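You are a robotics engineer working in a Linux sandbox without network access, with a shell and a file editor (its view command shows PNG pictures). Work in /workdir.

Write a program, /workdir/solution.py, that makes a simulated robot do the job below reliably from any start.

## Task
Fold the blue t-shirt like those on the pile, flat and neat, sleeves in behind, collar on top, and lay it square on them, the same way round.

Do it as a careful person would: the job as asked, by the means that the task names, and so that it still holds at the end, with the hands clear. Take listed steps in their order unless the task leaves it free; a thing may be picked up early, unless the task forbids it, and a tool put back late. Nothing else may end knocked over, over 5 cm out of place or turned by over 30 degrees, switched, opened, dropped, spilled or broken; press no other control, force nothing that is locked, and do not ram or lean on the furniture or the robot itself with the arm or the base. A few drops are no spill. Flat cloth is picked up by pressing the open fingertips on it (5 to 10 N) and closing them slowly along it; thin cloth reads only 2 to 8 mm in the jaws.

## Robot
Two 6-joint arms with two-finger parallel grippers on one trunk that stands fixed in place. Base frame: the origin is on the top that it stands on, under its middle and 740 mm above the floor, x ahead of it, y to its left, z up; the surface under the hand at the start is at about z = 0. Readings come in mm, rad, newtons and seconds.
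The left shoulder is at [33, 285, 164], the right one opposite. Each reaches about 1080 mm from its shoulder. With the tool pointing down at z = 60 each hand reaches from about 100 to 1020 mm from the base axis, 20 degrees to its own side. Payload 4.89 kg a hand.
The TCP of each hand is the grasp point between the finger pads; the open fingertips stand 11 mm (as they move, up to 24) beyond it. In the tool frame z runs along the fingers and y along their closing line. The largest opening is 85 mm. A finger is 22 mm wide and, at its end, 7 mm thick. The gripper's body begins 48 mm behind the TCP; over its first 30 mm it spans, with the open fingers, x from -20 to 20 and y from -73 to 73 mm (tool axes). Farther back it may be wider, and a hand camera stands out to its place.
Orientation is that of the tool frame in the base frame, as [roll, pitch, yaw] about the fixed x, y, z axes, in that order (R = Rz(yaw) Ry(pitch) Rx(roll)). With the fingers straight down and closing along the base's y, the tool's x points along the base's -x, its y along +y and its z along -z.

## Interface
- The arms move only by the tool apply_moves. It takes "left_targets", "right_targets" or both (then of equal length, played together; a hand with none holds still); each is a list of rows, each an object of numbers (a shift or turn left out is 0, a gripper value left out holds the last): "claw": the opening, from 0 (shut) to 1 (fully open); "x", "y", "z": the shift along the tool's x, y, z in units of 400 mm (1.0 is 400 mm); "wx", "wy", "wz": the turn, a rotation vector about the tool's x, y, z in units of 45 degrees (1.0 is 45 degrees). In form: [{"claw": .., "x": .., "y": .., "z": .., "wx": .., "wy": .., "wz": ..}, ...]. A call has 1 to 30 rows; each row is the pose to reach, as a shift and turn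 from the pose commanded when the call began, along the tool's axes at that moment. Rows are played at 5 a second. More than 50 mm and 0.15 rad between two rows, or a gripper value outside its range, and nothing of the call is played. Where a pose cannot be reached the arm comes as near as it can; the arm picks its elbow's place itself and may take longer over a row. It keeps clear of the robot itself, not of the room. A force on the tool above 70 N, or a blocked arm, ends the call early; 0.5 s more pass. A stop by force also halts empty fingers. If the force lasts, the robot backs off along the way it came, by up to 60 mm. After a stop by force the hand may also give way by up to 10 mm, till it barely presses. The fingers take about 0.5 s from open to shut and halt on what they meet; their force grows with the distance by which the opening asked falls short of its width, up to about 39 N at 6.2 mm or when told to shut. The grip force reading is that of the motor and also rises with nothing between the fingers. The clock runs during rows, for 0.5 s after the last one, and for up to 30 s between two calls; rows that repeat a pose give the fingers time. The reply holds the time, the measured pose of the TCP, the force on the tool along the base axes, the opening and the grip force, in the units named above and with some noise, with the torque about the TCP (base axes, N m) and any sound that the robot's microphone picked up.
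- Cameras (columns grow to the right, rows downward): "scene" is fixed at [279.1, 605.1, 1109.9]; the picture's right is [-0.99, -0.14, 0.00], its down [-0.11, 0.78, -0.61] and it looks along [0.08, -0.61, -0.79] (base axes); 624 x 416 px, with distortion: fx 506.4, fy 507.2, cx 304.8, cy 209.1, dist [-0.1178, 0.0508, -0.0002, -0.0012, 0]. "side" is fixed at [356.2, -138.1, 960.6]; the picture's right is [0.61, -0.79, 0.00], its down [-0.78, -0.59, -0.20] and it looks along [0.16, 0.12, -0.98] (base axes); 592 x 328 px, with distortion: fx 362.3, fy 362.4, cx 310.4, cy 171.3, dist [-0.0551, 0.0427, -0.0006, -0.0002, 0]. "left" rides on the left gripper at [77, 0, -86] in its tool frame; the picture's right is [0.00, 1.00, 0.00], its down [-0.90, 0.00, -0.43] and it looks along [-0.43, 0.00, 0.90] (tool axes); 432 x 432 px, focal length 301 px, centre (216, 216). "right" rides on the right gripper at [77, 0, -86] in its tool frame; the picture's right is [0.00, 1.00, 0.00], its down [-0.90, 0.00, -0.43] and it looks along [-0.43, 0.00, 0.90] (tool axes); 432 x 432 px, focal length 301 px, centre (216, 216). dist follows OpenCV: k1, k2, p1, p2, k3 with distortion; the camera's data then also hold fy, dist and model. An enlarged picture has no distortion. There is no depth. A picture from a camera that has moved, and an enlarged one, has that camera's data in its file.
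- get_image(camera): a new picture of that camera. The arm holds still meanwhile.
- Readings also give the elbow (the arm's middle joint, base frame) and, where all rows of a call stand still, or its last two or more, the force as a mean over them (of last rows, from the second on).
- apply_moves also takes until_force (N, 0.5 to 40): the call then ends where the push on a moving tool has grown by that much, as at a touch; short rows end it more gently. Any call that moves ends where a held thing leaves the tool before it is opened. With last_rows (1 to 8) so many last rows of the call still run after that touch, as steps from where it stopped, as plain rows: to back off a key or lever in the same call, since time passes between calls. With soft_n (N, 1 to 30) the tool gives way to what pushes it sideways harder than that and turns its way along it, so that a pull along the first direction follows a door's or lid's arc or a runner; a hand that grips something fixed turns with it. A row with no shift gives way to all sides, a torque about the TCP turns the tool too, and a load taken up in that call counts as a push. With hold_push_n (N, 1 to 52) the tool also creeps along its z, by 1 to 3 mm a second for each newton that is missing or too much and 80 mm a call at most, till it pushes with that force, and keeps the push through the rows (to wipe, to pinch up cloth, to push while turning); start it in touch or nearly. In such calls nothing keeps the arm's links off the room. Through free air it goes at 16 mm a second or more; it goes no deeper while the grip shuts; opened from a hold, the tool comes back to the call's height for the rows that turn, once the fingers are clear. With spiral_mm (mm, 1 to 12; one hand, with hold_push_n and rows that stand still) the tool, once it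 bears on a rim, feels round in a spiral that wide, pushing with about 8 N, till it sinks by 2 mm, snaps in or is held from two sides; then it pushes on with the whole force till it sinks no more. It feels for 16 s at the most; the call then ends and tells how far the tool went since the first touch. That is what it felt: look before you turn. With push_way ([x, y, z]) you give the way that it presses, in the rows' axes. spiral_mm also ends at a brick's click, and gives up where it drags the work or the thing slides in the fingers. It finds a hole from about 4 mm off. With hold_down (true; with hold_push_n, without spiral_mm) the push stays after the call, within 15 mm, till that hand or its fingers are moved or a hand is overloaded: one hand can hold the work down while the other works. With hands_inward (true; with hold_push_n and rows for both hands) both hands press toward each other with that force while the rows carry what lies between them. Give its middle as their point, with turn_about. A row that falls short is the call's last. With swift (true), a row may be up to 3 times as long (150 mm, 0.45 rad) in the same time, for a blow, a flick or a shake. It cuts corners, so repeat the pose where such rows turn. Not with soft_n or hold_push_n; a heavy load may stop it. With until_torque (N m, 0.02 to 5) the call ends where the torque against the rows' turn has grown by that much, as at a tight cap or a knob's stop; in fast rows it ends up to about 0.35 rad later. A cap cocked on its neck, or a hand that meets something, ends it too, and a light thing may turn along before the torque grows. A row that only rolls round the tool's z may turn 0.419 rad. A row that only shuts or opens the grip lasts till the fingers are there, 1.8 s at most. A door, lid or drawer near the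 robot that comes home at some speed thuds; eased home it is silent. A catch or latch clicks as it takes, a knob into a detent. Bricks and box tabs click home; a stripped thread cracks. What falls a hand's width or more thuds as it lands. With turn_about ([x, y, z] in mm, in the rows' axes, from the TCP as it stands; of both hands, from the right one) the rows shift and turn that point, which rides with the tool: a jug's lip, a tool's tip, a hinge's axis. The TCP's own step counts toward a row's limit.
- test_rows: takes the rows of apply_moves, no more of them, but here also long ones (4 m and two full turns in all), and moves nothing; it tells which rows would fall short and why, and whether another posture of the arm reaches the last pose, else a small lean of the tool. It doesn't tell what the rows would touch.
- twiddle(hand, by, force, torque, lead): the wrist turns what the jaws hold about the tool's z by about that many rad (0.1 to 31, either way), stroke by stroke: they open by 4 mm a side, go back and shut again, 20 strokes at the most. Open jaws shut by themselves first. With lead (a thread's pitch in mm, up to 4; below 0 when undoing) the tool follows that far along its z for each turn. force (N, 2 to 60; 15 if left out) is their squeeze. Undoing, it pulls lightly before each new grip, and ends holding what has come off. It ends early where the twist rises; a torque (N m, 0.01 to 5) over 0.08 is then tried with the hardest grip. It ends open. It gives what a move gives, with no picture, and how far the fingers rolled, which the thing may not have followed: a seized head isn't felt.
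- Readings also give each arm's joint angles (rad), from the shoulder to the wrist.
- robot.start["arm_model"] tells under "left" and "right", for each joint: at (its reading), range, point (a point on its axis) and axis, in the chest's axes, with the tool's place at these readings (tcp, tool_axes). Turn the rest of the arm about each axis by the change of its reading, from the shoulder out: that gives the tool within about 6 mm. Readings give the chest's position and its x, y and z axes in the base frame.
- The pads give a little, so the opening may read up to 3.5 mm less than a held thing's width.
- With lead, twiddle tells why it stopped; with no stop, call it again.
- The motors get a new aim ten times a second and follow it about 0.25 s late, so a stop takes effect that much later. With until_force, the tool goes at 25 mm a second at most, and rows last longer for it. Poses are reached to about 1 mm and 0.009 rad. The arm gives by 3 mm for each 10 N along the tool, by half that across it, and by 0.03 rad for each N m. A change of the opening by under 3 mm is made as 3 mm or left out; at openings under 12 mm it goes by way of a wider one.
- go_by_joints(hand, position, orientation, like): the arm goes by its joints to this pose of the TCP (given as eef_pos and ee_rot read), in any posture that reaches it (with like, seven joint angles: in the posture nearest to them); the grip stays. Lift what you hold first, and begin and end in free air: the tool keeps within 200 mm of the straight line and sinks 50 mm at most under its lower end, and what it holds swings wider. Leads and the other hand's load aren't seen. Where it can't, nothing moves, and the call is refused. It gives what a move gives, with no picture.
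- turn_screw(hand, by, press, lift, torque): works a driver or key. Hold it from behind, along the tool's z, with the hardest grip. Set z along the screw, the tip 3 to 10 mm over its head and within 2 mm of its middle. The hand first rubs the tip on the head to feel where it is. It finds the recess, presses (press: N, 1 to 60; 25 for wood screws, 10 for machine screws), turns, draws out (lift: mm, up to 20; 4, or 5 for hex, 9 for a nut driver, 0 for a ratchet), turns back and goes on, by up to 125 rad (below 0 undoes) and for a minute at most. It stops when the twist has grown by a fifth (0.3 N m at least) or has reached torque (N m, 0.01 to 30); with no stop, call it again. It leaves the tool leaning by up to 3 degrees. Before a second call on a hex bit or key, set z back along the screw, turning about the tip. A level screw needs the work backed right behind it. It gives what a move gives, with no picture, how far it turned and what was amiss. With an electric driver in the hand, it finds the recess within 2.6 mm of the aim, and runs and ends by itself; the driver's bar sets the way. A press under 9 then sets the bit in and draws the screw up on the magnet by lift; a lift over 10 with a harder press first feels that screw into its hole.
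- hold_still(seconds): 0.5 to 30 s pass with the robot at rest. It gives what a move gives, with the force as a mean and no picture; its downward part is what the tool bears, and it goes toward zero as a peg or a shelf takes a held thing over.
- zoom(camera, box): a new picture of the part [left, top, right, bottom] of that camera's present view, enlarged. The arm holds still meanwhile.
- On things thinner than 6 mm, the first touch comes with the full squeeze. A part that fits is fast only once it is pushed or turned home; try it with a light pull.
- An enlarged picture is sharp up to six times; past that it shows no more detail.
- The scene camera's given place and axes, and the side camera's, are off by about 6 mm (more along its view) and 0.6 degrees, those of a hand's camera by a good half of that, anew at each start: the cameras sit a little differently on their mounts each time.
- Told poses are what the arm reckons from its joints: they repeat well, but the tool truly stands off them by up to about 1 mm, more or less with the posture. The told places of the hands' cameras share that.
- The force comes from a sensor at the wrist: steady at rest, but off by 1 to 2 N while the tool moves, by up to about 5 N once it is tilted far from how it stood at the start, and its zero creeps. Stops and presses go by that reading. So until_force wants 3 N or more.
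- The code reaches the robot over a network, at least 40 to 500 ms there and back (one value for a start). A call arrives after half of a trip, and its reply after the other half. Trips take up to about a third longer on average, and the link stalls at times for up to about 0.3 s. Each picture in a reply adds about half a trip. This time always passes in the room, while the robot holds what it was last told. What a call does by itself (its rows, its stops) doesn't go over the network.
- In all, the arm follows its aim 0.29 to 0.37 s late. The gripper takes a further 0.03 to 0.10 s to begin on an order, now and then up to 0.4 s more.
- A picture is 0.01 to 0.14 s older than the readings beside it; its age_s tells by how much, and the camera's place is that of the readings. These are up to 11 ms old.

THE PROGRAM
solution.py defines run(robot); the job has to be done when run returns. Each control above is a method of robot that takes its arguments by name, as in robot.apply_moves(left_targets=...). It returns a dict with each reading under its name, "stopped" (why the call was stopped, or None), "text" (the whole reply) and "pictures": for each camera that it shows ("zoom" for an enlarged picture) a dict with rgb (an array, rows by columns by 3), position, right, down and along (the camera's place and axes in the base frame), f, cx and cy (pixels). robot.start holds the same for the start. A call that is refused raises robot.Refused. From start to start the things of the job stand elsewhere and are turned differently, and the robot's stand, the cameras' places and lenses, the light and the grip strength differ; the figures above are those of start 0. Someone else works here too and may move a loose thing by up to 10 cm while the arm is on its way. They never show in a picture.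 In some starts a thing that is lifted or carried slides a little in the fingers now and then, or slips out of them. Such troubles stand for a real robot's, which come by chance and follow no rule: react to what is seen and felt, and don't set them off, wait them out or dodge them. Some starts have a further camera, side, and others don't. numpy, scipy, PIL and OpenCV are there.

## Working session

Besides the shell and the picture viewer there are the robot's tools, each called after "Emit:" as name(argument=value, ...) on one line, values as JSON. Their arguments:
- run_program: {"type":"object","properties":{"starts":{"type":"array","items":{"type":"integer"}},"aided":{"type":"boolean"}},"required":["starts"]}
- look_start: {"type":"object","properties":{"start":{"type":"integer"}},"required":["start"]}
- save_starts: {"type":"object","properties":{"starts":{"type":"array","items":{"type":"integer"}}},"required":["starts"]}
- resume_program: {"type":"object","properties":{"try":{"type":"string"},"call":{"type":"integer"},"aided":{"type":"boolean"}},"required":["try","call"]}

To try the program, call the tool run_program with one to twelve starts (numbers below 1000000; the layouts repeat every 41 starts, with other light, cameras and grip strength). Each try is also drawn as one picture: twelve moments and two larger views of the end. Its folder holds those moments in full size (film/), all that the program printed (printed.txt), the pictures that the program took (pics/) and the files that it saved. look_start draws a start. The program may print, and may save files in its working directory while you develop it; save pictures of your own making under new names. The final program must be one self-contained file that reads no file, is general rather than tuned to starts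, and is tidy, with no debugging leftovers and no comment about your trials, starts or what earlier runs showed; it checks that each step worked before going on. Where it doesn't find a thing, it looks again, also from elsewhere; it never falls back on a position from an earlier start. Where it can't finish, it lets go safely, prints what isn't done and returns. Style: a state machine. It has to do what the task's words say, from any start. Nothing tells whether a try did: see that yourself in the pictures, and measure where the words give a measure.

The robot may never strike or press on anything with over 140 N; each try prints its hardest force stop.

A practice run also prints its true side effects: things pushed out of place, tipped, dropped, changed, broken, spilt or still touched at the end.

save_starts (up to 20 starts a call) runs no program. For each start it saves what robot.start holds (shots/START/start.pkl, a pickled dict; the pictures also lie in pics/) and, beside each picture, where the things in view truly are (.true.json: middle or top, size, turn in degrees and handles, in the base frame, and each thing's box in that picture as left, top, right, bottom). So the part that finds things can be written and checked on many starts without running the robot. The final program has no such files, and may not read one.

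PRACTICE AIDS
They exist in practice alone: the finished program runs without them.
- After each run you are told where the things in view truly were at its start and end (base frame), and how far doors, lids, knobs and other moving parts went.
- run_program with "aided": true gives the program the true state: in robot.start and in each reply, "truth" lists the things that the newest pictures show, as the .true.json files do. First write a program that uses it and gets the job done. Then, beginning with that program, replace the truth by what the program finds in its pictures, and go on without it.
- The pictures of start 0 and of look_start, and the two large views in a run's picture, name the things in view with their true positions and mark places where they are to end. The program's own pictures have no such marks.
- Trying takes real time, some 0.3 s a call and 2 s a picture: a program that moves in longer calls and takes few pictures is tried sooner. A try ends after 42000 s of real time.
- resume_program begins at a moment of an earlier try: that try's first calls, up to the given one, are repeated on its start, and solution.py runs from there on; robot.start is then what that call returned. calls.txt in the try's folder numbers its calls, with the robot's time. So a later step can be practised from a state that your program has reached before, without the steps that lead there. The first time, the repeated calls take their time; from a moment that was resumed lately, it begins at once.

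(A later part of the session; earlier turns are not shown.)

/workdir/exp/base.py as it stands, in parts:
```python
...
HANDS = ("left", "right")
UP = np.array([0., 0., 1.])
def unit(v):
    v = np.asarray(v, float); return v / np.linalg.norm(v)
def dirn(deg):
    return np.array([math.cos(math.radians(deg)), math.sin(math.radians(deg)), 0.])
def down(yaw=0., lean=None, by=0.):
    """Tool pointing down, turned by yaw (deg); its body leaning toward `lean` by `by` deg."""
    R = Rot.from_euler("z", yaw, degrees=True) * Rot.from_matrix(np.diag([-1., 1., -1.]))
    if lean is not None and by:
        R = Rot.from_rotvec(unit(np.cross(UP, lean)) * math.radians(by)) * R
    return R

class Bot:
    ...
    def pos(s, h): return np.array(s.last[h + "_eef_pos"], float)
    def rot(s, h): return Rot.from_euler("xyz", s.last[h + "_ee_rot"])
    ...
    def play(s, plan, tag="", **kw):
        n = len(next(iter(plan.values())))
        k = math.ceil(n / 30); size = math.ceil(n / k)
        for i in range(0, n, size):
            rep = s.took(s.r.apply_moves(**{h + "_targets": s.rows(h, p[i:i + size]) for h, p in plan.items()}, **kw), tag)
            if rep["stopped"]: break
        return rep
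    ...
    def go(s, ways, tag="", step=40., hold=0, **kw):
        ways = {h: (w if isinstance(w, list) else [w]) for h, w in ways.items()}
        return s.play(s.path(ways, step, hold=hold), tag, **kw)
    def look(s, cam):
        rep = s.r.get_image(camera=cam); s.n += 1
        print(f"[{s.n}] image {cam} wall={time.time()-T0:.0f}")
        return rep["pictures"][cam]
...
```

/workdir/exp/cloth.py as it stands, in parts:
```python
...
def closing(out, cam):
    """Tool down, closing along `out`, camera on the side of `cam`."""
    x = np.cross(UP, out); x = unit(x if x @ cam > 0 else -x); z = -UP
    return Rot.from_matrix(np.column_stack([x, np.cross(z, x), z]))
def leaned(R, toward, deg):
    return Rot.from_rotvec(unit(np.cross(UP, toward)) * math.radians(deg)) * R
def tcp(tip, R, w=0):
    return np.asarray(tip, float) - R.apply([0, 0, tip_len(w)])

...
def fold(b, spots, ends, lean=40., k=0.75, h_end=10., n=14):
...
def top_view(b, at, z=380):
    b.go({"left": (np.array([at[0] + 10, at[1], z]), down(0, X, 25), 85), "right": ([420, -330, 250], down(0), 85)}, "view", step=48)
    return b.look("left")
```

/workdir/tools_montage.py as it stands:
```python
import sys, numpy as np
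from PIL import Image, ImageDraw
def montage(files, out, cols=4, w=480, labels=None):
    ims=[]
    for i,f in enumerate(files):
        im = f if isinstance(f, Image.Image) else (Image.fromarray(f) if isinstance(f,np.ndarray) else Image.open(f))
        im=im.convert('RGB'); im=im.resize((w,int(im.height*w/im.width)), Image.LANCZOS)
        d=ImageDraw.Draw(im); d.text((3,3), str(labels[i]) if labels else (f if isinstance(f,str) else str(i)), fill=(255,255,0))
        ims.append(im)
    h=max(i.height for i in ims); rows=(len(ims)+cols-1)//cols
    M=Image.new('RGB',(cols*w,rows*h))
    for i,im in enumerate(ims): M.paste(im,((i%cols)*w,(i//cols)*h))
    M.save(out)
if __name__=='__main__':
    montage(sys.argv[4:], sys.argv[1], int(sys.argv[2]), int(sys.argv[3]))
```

View /workdir/tmp/m1.png

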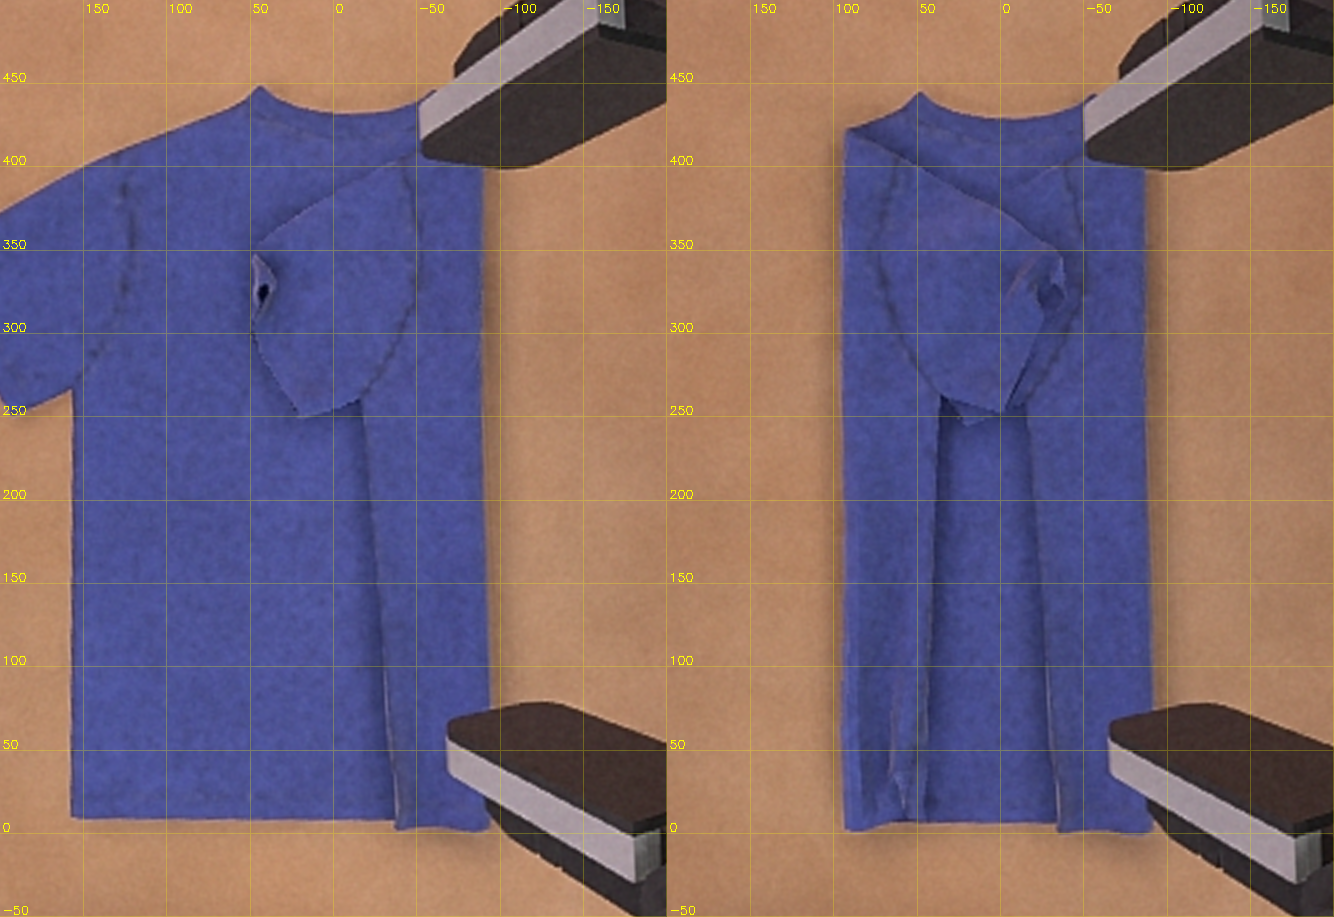

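View /workdir/tmp/m2.png

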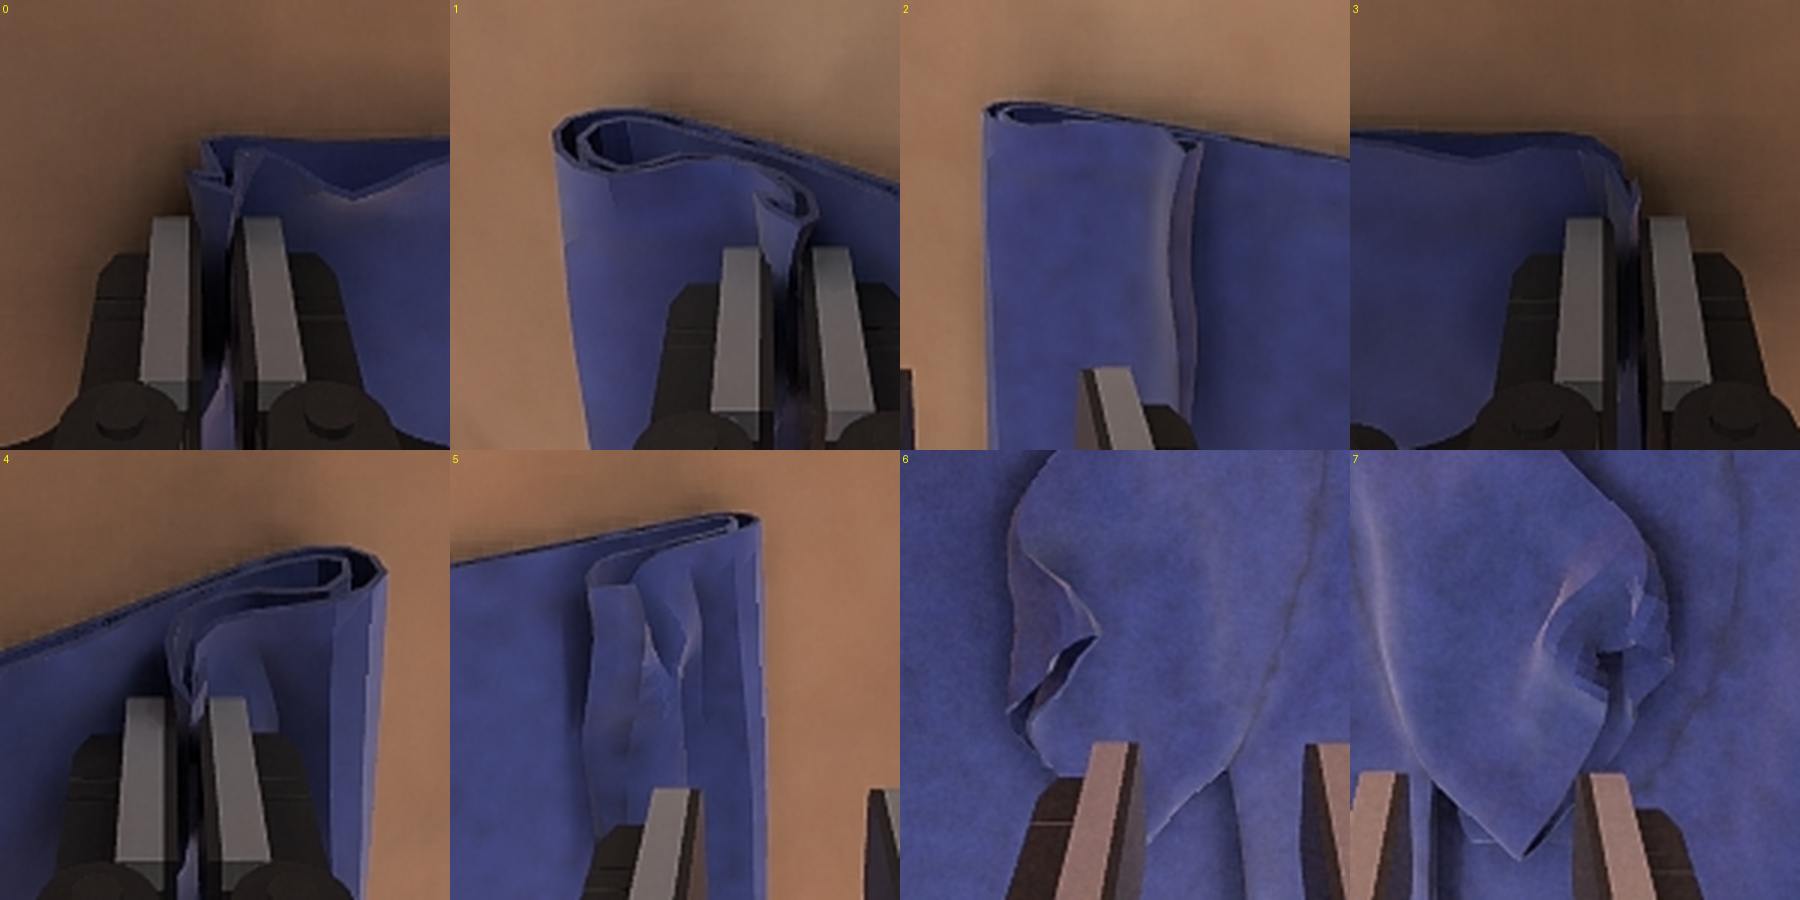

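```bash
cd /workdir; cat > exp/e3.py <<'E'
def run(robot):
    b = Bot(robot)
    O = np.array([436.5, -207, 0]); U = dirn(87.6); V = dirn(177.6)
    at = lambda u, v: O + U * u + V * v
    b.go({"left": ([560, 100, 200], down(-90), 30), "right": ([330, -250, 200], down(0), 30)}, "pre", step=48)
    b.go({"left": ([600, 100, 200], down(-170), 30), "right": ([300, -150, 200], down(0), 30)}, "pre", step=48)
    for u in (20, 400):
      for ll, lr in [(0, 0), (10, 0), (10, 10), (20, 0), (0, 20), (15, 15), (20, 20), (25, 25)]:
        Rl = leaned(closing(U, -V), -V, ll); Rr = leaned(closing(U, V), V, lr)
        rows = {"left_targets": b.rows("left", [(tcp(at(u, -140), Rl), Rl, 30), (tcp(at(u, -70), Rl), Rl, 30)]), "right_targets": b.rows("right", [(tcp(at(u, 140), Rr), Rr, 30), (tcp(at(u, 70), Rr), Rr, 30)])}
        rep = robot.test_rows(**rows)
        print(u, ll, lr, {k: v for k, v in rep.items() if k not in ("truth", "text")}, rep["text"])
E
cat exp/base.py exp/cloth.py exp/e3.py > solution.py
```

```text
(no output)
```

Emit:
run_program(starts=[0])

```text
start 0: the program ran to its end; ended at 11 s after 18 calls; force stops 0; side effects: none; picture: runs/007_start0/film.png
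truly, at the start (base frame, mm): blue t-shirt middle [446.0, 24.0, 2.0], its own corners (two of the hem, then the upper outer ends) [[603.0, -214.0, 2.0], [270.0, -200.0, 2.0], [199.0, 149.0, 3.0], [703.0, 128.0, 3.0]], the middle of its top edge [455.0, 227.0, 2.0], 100% lying open; folded blue t-shirt middle [324.0, -409.0, 52.0], turned -92.0 degrees; folded blue t-shirt middle [330.0, -404.0, 31.0], turned -90.0 degrees
truly, at the end (base frame, mm): blue t-shirt middle [446.0, 24.0, 2.0], its own corners (two of the hem, then the upper outer ends) [[603.0, -214.0, 2.0], [270.0, -200.0, 2.0], [199.0, 149.0, 3.0], [703.0, 128.0, 3.0]], the middle of its top edge [455.0, 227.0, 2.0], 100% lying open; folded blue t-shirt middle [324.0, -409.0, 52.0], turned -92.0 degrees; folded blue t-shirt middle [330.0, -404.0, 31.0], turned -90.0 degrees; folded blue t-shirt middle [324.0, -412.0, 10.0], turned -93.0 degrees
59, 1.901, 1.569, -2.651]
     right [299.5, -150.1, 199.8] F [0.0, -0.5, -0.1] open 30.1 0.1 q [0.466, -0.326, 0.0, 2.222, 1.895, 1.571, 0.466]
20 0 0 {'stopped': None, 'every row is in reach': '', 'pictures': {}} every row is in reach
20 10 0 {'stopped': None, 'every row is in reach': '', 'pictures': {}} every row is in reach
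20 10 10 {'stopped': None, 'every row is in reach': '', 'pictures': {}} every row is in reach
20 20 0 {'stopped': None, 'every row is in reach': '', 'pictures': {}} every row is in reach
20 0 20 {'stopped': None, 'every row is in reach': '', 'pictures': {}} every row is in reach
20 15 15 {'stopped': None, 'every row is in reach': '', 'pictures': {}} every row is in reach
20 20 20 {'stopped': None, 'every row is in reach': '', 'pictures': {}} every row is in reach
20 25 25 {'stopped': None, 'every row is in reach': '', 'pictures': {}} every row is in reach
400 0 0 {'stopped': None, 'left hand would fall short': 'row 2 (row 2: the arm would meet the other arm; short by 25.0 mm and 0.0 rad; another posture of the arm reaches the last pose)', 'right hand would fall short': 'row 2 (row 2: the arm would meet the other arm; short by 35.0 mm and 0.0 rad; another posture of the arm reaches the last pose)', 'pictures': {}} left hand would fall short: row 2 (row 2: the arm would meet the other arm; short by 25.0 mm and 0.0 rad; another posture of the arm reaches the last pose)
right hand would fall short: row 2 (row 2: the arm would meet the other arm; short by 35.0 mm and 0.0 rad; another posture of the arm reaches the last pose)
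400 10 0 {'stopped': None, 'every row is in reach': '', 'pictures': {}} every row is in reach
400 10 10 {'stopped': None, 'every row is in reach': '', 'pictures': {}} every row is in reach
400 20 0 {'stopped': None, 'every row is in reach': '', 'pictures': {}} every row is in reach
400 0 20 {'stopped': None, 'every row is in reach': '', 'pictures': {}} every row is in reach
400 15 15 {'stopped': None, 'every row is in reach': '', 'pictures': {}} every row is in reach
400 20 20 {'stopped': None, 'every row is in reach': '', 'pictures': {}} every row is in reach
400 25 25 {'stopped': None, 'left hand would fall short': 'row 1 (row 1: the arm would meet the other arm; short by 5.0 mm and 0.017 rad; another posture of the arm reaches the last pose)', 'pictures': {}} left hand would fall short: row 1 (row 1: the arm would meet the other arm; short by 5.0 mm and 0.017 rad; another posture of the arm reaches the last pose)
```

```bash
cd /workdir; cat >> exp/cloth.py <<'E'
def pinch2(b, spots, w=34., z=4., push=7., high=70., dw=4.):
    """spots: hand -> (inner point, out dir, R); R may lean about the closing line"""
    b.go({h: (tcp(p + o * w / 2 + UP * high, R, w), R, w) for h, (p, o, R) in spots.items()}, "over", step=48)
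    b.go({h: (tcp(p + o * w / 2 + UP * (z + 3), R, w), R, w) for h, (p, o, R) in spots.items()}, "down", step=20)
    plan = {}
    ws = [w] * 6 + list(np.arange(w - dw, 3, -dw)) + [0, 0, 0]
    for h, (p, o, R) in spots.items():
        P = tcp(p + o * w / 2 + UP * (z + 3), R, w); P[2] = b.pos(h)[2]
        plan[h] = [(P + o * (max(c, 5) - w) / 2, R, c) for c in ws]
    return b.play(plan, "pinch", hold_push_n=push)

def release2(b, spots, w=14., back=45., rise=0.):
    plan = {}
    for h, (p, o, R0) in spots.items():
        P, R = b.pos(h), b.rot(h); y = R.apply([0, 1, 0]); y = y if y[2] > 0 else -y
        w0 = b.last[h + "_opening"]
        rows = [(P + y * (w - w0) / 2, R, w)] * 3
        Q = rows[-1][0]
        rows += [(Q - o * back * f + UP * rise * f, R, w) for f in (.2, .4, .6, .8, 1)]
        Q = rows[-1][0]
        rows += [(Q + UP * 30 * f, R, w) for f in (1, 2)]
        plan[h] = rows
    return b.play(plan, "release")
E
cat > exp/e4.py <<'E'
def run(robot):
    b = Bot(robot)
    O = np.array([436.5, -207, 0]); U = dirn(87.6); V = dirn(177.6)
    at = lambda u, v: O + U * u + V * v
    Rl = leaned(closing(U, -V), -V, 12); Rr = leaned(closing(U, V), V, 8)
    b.go({"left": ([560, 0, 200], down(-90), 30), "right": ([330, -250, 200], down(0), 30)}, "pre", step=48)
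    spots = {"left": (at(27, -62), -U, Rl), "right": (at(27, 68), -U, Rr)}
    pinch2(b, spots, w=30, z=10)
    b.look("left"); b.look("right")
    fold(b, spots, {"left": at(395, -62), "right": at(395, 68)}, k=0.65, h_end=14, n=22, lean=35)
    b.look("left"); b.look("right")
    release2(b, spots, w=16)
    b.look("left"); b.look("right"); b.look("side")
    b.go({"left": ([560, 200, 250], down(-90), 30), "right": ([330, -50, 200], down(0), 30)}, "pre", step=48)
    top_view(b, at(300, 0), 280)
    b.go({"left": ([560, 200, 200], down(-90), 30), "right": ([330, -50, 200], down(0), 30)}, "pre", step=48)
    spots = {"left": (at(388, -66), U, Rl), "right": (at(388, 72), U, Rr)}
    pinch2(b, spots, w=48, z=16)
    b.look("left"); b.look("right")
E
cat exp/base.py exp/cloth.py exp/e4.py > solution.py
```

```text
(no output)
```

Emit:
resume_program(try="runs/006_start0", call=26, aided=true)

```text
start 0: the program ran to its end; ended at 92 s after 22 calls; force stops 0; side effects: gift tee is still touched; picture: runs/008_start0/film.png
truly, at the start (base frame, mm): blue t-shirt middle [446.0, 24.0, 2.0], its own corners (two of the hem, then the upper outer ends) [[603.0, -214.0, 2.0], [270.0, -200.0, 2.0], [199.0, 149.0, 3.0], [703.0, 128.0, 3.0]], the middle of its top edge [455.0, 227.0, 2.0], 100% lying open; folded blue t-shirt middle [324.0, -409.0, 52.0], turned -92.0 degrees; folded blue t-shirt middle [330.0, -404.0, 31.0], turned -90.0 degrees
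truly, at the end (base frame, mm): blue t-shirt middle [445.0, 85.0, 11.0], its own corners (two of the hem, then the upper outer ends) [[496.0, 156.0, 11.0], [392.0, 154.0, 14.0], [485.0, 129.0, 19.0], [419.0, 128.0, 18.0]], the middle of its top edge [466.0, 206.0, 3.0], 30% lying open
 wall=631
[17] pre t=81.6 wall=634 stop=None pics=[]
     left [559.9, 199.4, 199.9] F [-0.8, 0.1, 0.8] open 30.1 0.0 q [0.168, 0.152, 0.0, 1.789, 1.941, 1.573, -1.403]
     right [331.6, -50.0, 199.6] F [0.1, -0.7, 0.4] open 29.7 0.0 q [0.644, -0.059, 0.0, 2.014, 1.96, 1.573, 0.649]
     truth {'name': 'blue t-shirt', 'centre': [445.0, 78.0, 11.0], 'corners': [[540.0, 209.0, 5.0], [360.0, 210.0, 10.0], [352.0, -25.0, 10.0], [530.0, -28.0, 14.0]], 'top_z': 48.0, 'own_corners': [[497.0, 151.0, 11.0], [390.0, 146.0, 15.0], [485.0, 123.0, 19.0], [419.0, 120.0, 17.0]], 'lies_open': 0.33, 'neck': [459.0, 216.0, 2.0]}
[18] over t=85.1 wall=637 stop=None pics=[]
     left [523.6, 201.5, 90.1] F [0.9, -0.8, -0.1] open 47.9 0.2 q [0.161, 0.293, 0.0, 1.883, 1.965, 1.538, -3.026]
     right [377.0, 207.8, 89.6] F [-0.3, -0.1, 0.3] open 48.6 0.1 q [0.951, 0.593, 0.0, 1.497, 2.164, 1.684, 0.983]
     truth {'name': 'blue t-shirt', 'centre': [445.0, 78.0, 11.0], 'corners': [[540.0, 209.0, 5.0], [360.0, 210.0, 10.0], [352.0, -25.0, 10.0], [530.0, -28.0, 14.0]], 'top_z': 48.0, 'own_corners': [[497.0, 151.0, 11.0], [390.0, 146.0, 15.0], [485.0, 123.0, 19.0], [419.0, 120.0, 17.0]], 'lies_open': 0.33, 'neck': [459.0, 216.0, 2.0]}
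[19] down t=86.7 wall=641 stop=None pics=[]
     left [523.6, 202.3, 39.2] F [0.4, -0.8, -0.6] open 47.9 0.1 q [0.164, 0.372, 0.0, 1.936, 2.101, 1.55, -3.021]
     right [379.2, 208.4, 40.1] F [-0.9, -0.6, -0.1] open 48.6 0.0 q [0.949, 0.658, 0.0, 1.532, 2.265, 1.686, 0.988]
     truth {'name': 'blue t-shirt', 'centre': [445.0, 79.0, 11.0], 'corners': [[540.0, 209.0, 5.0], [360.0, 210.0, 10.0], [352.0, -25.0, 10.0], [530.0, -28.0, 14.0]], 'top_z': 48.0, 'own_corners': [[497.0, 150.0, 11.0], [390.0, 146.0, 15.0], [485.0, 123.0, 19.0], [419.0, 120.0, 17.0]], 'lies_open': 0.33, 'neck': [459.0, 216.0, 2.0]}
[20] pinch t=91.6 wall=709 stop=None pics=[]
     left [521.9, 180.9, 28.9] F [-0.3, 1.6, 6.7] open 3.8 22.6 q [0.199, 0.401, 0.0, 1.927, 2.126, 1.534, -2.985]
     right [380.9, 187.0, 29.3] F [0.0, 1.3, 6.6] open 2.4 28.1 q [0.93, 0.637, 0.0, 1.611, 2.334, 1.689, 0.974]
     truth {'name': 'blue t-shirt', 'centre': [445.0, 85.0, 11.0], 'corners': [[539.0, 186.0, 5.0], [375.0, 209.0, 12.0], [350.0, -15.0, 10.0], [528.0, -22.0, 15.0]], 'top_z': 48.0, 'own_corners': [[496.0, 156.0, 11.0], [392.0, 154.0, 14.0], [485.0, 129.0, 19.0], [419.0, 128.0, 18.0]], 'lies_open': 0.3, 'neck': [466.0, 206.0, 3.0]}
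[21] image left wall=714
[22] image right wall=721
```

```bash
cd /workdir; cat > show.sh <<'E'
#!/bin/bash
# show.sh run [cols] [w]
r=runs/$1; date
grep -v 'image' $r/printed.txt | sed -e 's/ q \[.*//' -e "s/'name': 'blue t-shirt', //" -e 's/\.0//g' -e 's/pics=\[\]//' | cut -c1-${4:-260}
python3 tools_montage.py tmp/m1.png ${2:-5} ${3:-400} $(ls $r/pics/*.png | grep -v /000_)
E
chmod +x show.sh; ./show.sh 008_start0 4 480 | head -36
```

```text
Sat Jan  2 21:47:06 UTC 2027
[1] pre t=48.3 wall=388 stop=None 
     left [560.2, -0.6, 200.2] F [-0.6, -0.3, 0.4] open 30.4 0.1
     right [330.1, -250.3, 200.3] F [0.2, -0.5, 0.1] open 29.7 0.2
     truth {'centre': [442, 22, 7], 'corners': [[539, 216, 5], [359, 216, 11], [344, -204, 13], [529, -212, 9]], 'top_z': 23, 'own_corners': [[472, -209, 18], [382, -198, 15], [484, 130, 19], [419, 126, 18]], 'lies_open': 0.55, 'neck': [458, 223, 2]}
[2] over t=51.8 wall=390 stop=None 
     left [504.6, -197.5, 92.3] F [0.7, -0.6, 0.1] open 30.4 0
     right [366, -191.4, 92.5] F [-0.3, -1.1, 0.3] open 29.7 0.3
     truth {'centre': [442, 22, 7], 'corners': [[539, 216, 5], [359, 216, 11], [344, -204, 13], [529, -212, 9]], 'top_z': 23, 'own_corners': [[472, -209, 18], [382, -198, 15], [484, 130, 19], [419, 126, 18]], 'lies_open': 0.55, 'neck': [458, 223, 2]}
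[3] down t=53.4 wall=396 stop=None 
     left [504, -197.9, 35.2] F [0.7, -0.9, -0.7] open 30.4 0.2
     right [366.4, -192.1, 35.9] F [-0.9, -0.2, 0.3] open 29.7 0.1
     truth {'centre': [442, 22, 7], 'corners': [[539, 216, 5], [359, 216, 11], [343, -204, 13], [530, -212, 8]], 'top_z': 23, 'own_corners': [[472, -209, 18], [383, -198, 17], [484, 130, 19], [419, 126, 18]], 'lies_open': 0.55, 'neck': [458, 223, 2]}
[4] pinch t=62.1 wall=530 stop=None 
     left [502.6, -186.1, 29] F [-0.4, -3, 6.9] open 5.6 8
     right [367.6, -179.1, 28.6] F [-1.4, -1.8, 8] open 3.5 8.3
     truth {'centre': [443, 17, 7], 'corners': [[540, 209, 5], [360, 210, 11], [354, -195, 17], [530, -193, 7]], 'top_z': 26, 'own_corners': [[469, -191, 12], [393, -179, 26], [485, 123, 19], [420, 120, 18]], 'lies_open': 0.53, 'neck': [459, 216, 2]}
[7] fold t=66.8 wall=598 stop=None 
     left [514.7, 96.9, 134.3] F [1.2, -1.5, -1.1] open 4.9 6.2
     right [379.4, 115.4, 130.7] F [-1, -0.7, 0.3] open 3.5 7.2
     truth {'centre': [446, 77, 26], 'corners': [[540, 209, 5], [360, 210, 10], [352, -19, 17], [530, -27, 17]], 'top_z': 136, 'own_corners': [[480, 89, 118], [405, 119, 123], [485, 123, 19], [420, 120, 18]], 'lies_open': 0.32, 'neck': [459, 216, 2]}
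[10] release t=69.5 wall=624 stop=None 
     left [514.7, 103.5, 135.7] F [1.7, -1.4, -0.6] open 16.1 0.1
     right [379.5, 127.5, 133.7] F [-1.4, -0.8, 0.5] open 16.4 0.1
     truth {'centre': [445, 78, 11], 'corners': [[540, 209, 5], [360, 210, 10], [352, -25, 10], [530, -28, 14]], 'top_z': 48, 'own_corners': [[497, 151, 11], [390, 146, 15], [485, 123, 19], [419, 120, 17]], 'lies_open': 0.33, 'neck': [459, 216, 2]}
[14] pre t=74.2 wall=628 stop=None 
     left [560, 199.4, 250.5] F [-0.6, -0.1, -0.2] open 30.1 0
     right [330.9, -49.5, 200] F [-0.3, -0.4, 0.2] open 30.4 0
     truth {'centre': [445, 78, 11], 'corners': [[540, 209, 5], [360, 210, 10], [352, -25, 10], [530, -28, 14]], 'top_z': 48, 'own_corners': [[497, 151, 11], [390, 146, 15], [485, 123, 19], [419, 120, 17]], 'lies_open': 0.33, 'neck': [459, 216, 2]}
[15] view t=77.7 wall=631 stop=None 
     left [459.4, 92.5, 280] F [1.2, -0.8, -1.5] open 85 0
     right [420.3, -330.2, 250] F [-0.2, -0.4, 0.5] open 85 0.1
     truth {'centre': [445, 78, 11], 'corners': [[540, 209, 5], [360, 210, 10], [352, -25, 10], [530, -28, 14]], 'top_z': 48, 'own_corners': [[497, 151, 11], [390, 146, 15], [485, 123, 19], [419, 120, 17]], 'lies_open': 0.33, 'neck': [459, 216, 2]}
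[17] pre t=81.6 wall=634 stop=None 
     left [559.9, 199.4, 199.9] F [-0.8, 0.1, 0.8] open 30.1 0
     right [331.6, -50, 199.6] F [0.1, -0.7, 0.4] open 29.7 0
```

View /workdir/tmp/m1.png

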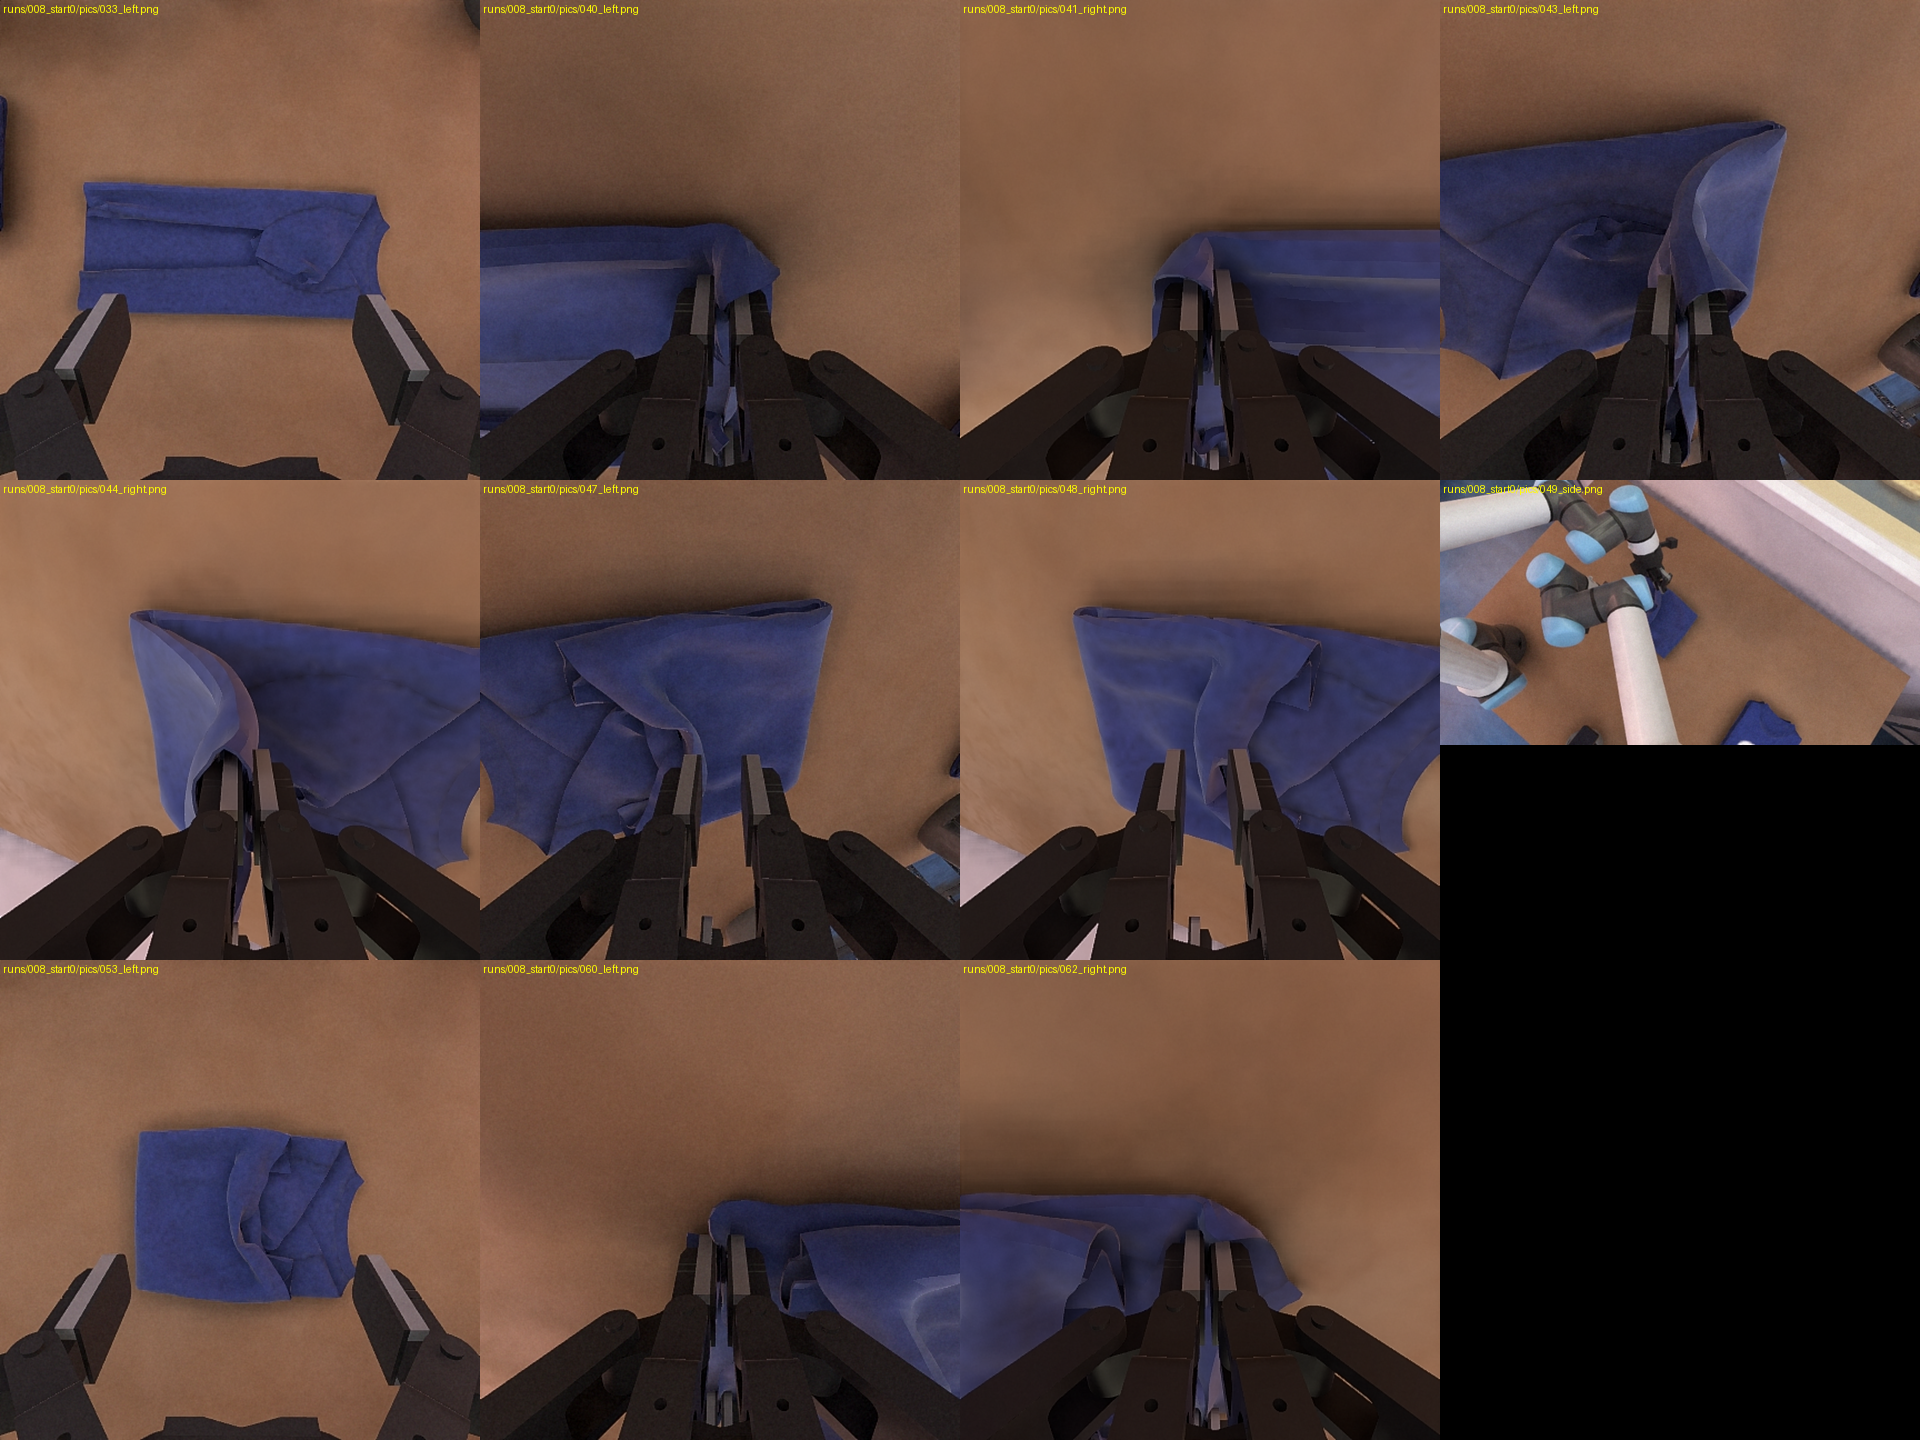

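```bash
cd /workdir; cat > exp/kin.py <<'E'
def turn(axis, angle):
    x, y, z = axis
    K = np.array([[0, -z, y], [z, 0, -x], [-y, x, 0]])
    return np.eye(3) + math.sin(angle) * K + (1 - math.cos(angle)) * K @ K

class Arm:
    J = [0, 1, 3, 4, 5, 6]
    def __init__(s, start, h):
        m = start["arm_model"][h]; C = np.array(start["chest position"], float)
        s.q0 = np.array(m["at"])[s.J]; s.lim = np.array(m["range"])[s.J]
        s.pt = np.array(m["point"])[s.J] + C
        s.ax = np.array([unit(a) for a in np.array(m["axis"])[s.J]])
        s.tcp = np.array(m["tcp"]) + C; s.R0 = Rot.from_matrix(np.array(m["tool_axes"]).T).as_matrix()
    def fk(s, q):
        R, t = np.eye(3), np.zeros(3); P, A = [], []
        for p, a, d in zip(s.pt, s.ax, q - s.q0):
            P.append(R @ p + t); A.append(R @ a)
            T = turn(a, d); t = t + R @ (p - T @ p); R = R @ T
        return R @ s.tcp + t, R @ s.R0, np.array(P), np.array(A)
    def ik(s, p, R, q):
        q = np.array(q, float); R = R.as_matrix()
        for _ in range(40):
            x, M, P, A = s.fk(q)
            e = np.r_[p - x, 300 * Rot.from_matrix(R @ M.T).as_rotvec()]
            if np.abs(e).max() < .3: return q
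            Jm = np.vstack([np.cross(A, x - P).T, 300 * A.T])
            d = Jm.T @ np.linalg.solve(Jm @ Jm.T + 50 * np.eye(6), e)
            q += d / max(1, np.abs(d).max() / .4)
        return None
    def caps(s, q, w=30):
        x, M, P, A = s.fk(q); base, sh, el, w1, w2, fl = P
        n = unit((sh - base) * [1, 1, 0]); z = M[:, 2]; w3 = fl - 100 * z; r = unit(w3 - w2)
        el2 = el + 131 * n; up = unit(el2 - sh); fo = unit(w1 - el)
        half = 63 + 10 * w / 85
        return [("base", base - 100 * UP, base + 20 * UP, 60), ("shoulder", sh - 100 * n, sh + 20 * n, 60),
                ("upper", sh, sh + 400 * up, 50), ("elbow", el + 20 * n, el + 140 * n, 55), ("fore", el + 10 * fo, el + 390 * fo, 38),
                ("w1", w1 - 20 * n, w1 + 120 * n, 40), ("w2", w2 - 20 * r, w3, 40), ("w3", w3 - 20 * z, fl + 40 * z, 40),
                ("knuckle", x - 70 * z - (half - 20) * M[:, 1], x - 70 * z + (half - 20) * M[:, 1], 20),
                ("cam", x + M @ [77, 0, -86], x + M @ [50, 0, -120], 20), ("finger", x - 50 * z, x + 10 * z, 15)]

def seg_dist(a0, a1, b0, b1):
    a0, a1, b0, b1 = a0[:, None], a1[:, None], b0[None], b1[None]
    d1, d2, r = a1 - a0, b1 - b0, a0 - b0
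    dot = lambda u, v: (u * v).sum(-1)
    a, e, f, c, b = dot(d1, d1), dot(d2, d2), dot(d2, r), dot(d1, r), dot(d1, d2)
    s = np.clip((b * f - c * e) / np.maximum(a * e - b * b, 1e-6), 0, 1)
    t = np.clip((b * s + f) / e, 0, 1); s = np.clip((b * t - c) / a, 0, 1)
    return np.linalg.norm(r + d1 * s[..., None] - d2 * t[..., None], axis=-1)
def gaps(ca, cb):
    g = lambda c, i: np.array([k[i] for k in c], float)
    return seg_dist(g(ca, 1), g(ca, 2), g(cb, 1), g(cb, 2)) - g(ca, 3)[:, None] - g(cb, 3)[None]
def gap(ca, cb):
    G = gaps(ca, cb); i, j = np.unravel_index(G.argmin(), G.shape)
    return G[i, j], ca[i][0], cb[j][0]
E
cat > exp/e5.py <<'E'
import pickle
def run(robot):
    b = Bot(robot); rng = np.random.default_rng(0); out = []
    arms = {h: Arm(robot.start, h) for h in HANDS}
    b.go({"left": ([560, 200, 200], down(-80), 20), "right": ([450, -250, 200], down(0), 20)}, "pre", step=48)
    q0 = {h: np.array(b.last[h + "_joint angles"])[Arm.J] for h in HANDS}
    def test(tag, ways):
        try:
            rep = robot.test_rows(**{h + "_targets": b.rows(h, w) for h, w in ways.items()}); txt = rep["text"]
        except robot.Refused as e:
            txt = "refused " + str(e)
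        out.append((tag, {h: [(p, R.as_quat()) for p, R, c in w] for h, w in ways.items()}, txt))
    # two hands closing in on each other
    for i in range(70):
        c = np.array([rng.uniform(300, 520), rng.uniform(-400, 220), rng.uniform(20, 150)])
        a = rng.uniform(-10, 110); D = dirn(a); U = dirn(a + 90); pitch = rng.uniform(-40, 40)
        Rl = leaned(leaned(closing(U, D), D, rng.uniform(0, 20)), U, pitch); Rr = leaned(leaned(closing(U, -D), -D, rng.uniform(0, 20)), U, pitch)
        ds = [200] + list(range(130, 20, -4))
        test("pair", {"left": [(c + D * d, Rl, 20) for d in ds], "right": [(c - D * d, Rr, 20) for d in ds]})
    # one hand closing in on the post, its own base or the other base
    for i in range(150):
        h = HANDS[i % 2]
        goal = np.array([[0, 0, 0], [0, 0, 0], [60, -420, 0], [60, -420, 0], [60, -420, 0], [-50, -200, 0], [-50, -200, 0]][i // 2 % 7], float) + UP * rng.uniform(25, 300)
        D = dirn(rng.uniform(-30, 60)); R = down(rng.uniform(-120, 120), dirn(rng.uniform(0, 360)), rng.uniform(0, 30))
        ds = [360] + list(range(280, -5, -10))
        test("one", {h: [(goal + D * d, R, 20) for d in ds]})
    pickle.dump((out, q0, {k: v for k, v in robot.start.items() if k != "pictures"}), open("probe.pkl", "wb"))
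E
cat exp/base.py exp/cloth.py exp/kin.py exp/e5.py > solution.py
```

```text
(no output)
```

Emit:
run_program(starts=[0], aided=true)

```text
start 0: the program ran to its end; ended at 60 s after 221 calls; force stops 0; side effects: none; picture: runs/009_start0/film.png
truly, at the start (base frame, mm): blue t-shirt middle [446.0, 24.0, 2.0], its own corners (two of the hem, then the upper outer ends) [[603.0, -214.0, 2.0], [270.0, -200.0, 2.0], [199.0, 149.0, 3.0], [703.0, 128.0, 3.0]], the middle of its top edge [455.0, 227.0, 2.0], 100% lying open; folded blue t-shirt middle [324.0, -409.0, 52.0], turned -92.0 degrees; folded blue t-shirt middle [330.0, -404.0, 31.0], turned -90.0 degrees
truly, at the end (base frame, mm): blue t-shirt middle [446.0, 24.0, 2.0], its own corners (two of the hem, then the upper outer ends) [[603.0, -214.0, 2.0], [270.0, -200.0, 2.0], [199.0, 149.0, 3.0], [703.0, 128.0, 3.0]], the middle of its top edge [455.0, 227.0, 2.0], 100% lying open; folded blue t-shirt middle [324.0, -409.0, 52.0], turned -92.0 degrees; folded blue t-shirt middle [330.0, -404.0, 31.0], turned -90.0 degrees; folded blue t-shirt middle [324.0, -412.0, 10.0], turned -93.0 degrees
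[1] pre t=3.0 wall=2 stop=None pics=[]
     left [560.3, 199.7, 200.4] F [0.1, -0.3, 0.2] open 19.9 0.1 q [0.166, 0.152, 0.0, 1.789, 1.941, 1.571, -1.232]
     right [449.6, -249.9, 200.1] F [0.1, -0.1, 0.0] open 19.6 0.0 q [0.091, -0.147, 0.0, 2.089, 1.944, 1.571, 0.091]
     truth {'name': 'blue t-shirt', 'centre': [446.0, 24.0, 2.0], 'corners': [[703.0, 128.0, 3.0], [199.0, 149.0, 3.0], [270.0, -200.0, 2.0], [603.0, -214.0, 2.0]], 'top_z': 8.0, 'own_corners': [[603.0, -214.0, 2.0], [270.0, -200.0, 2.0], [199.0, 149.0, 3.0], [703.0, 128.0, 3.0]], 'lies_open': 1.0, 'neck': [455.0, 227.0, 2.0]}
```

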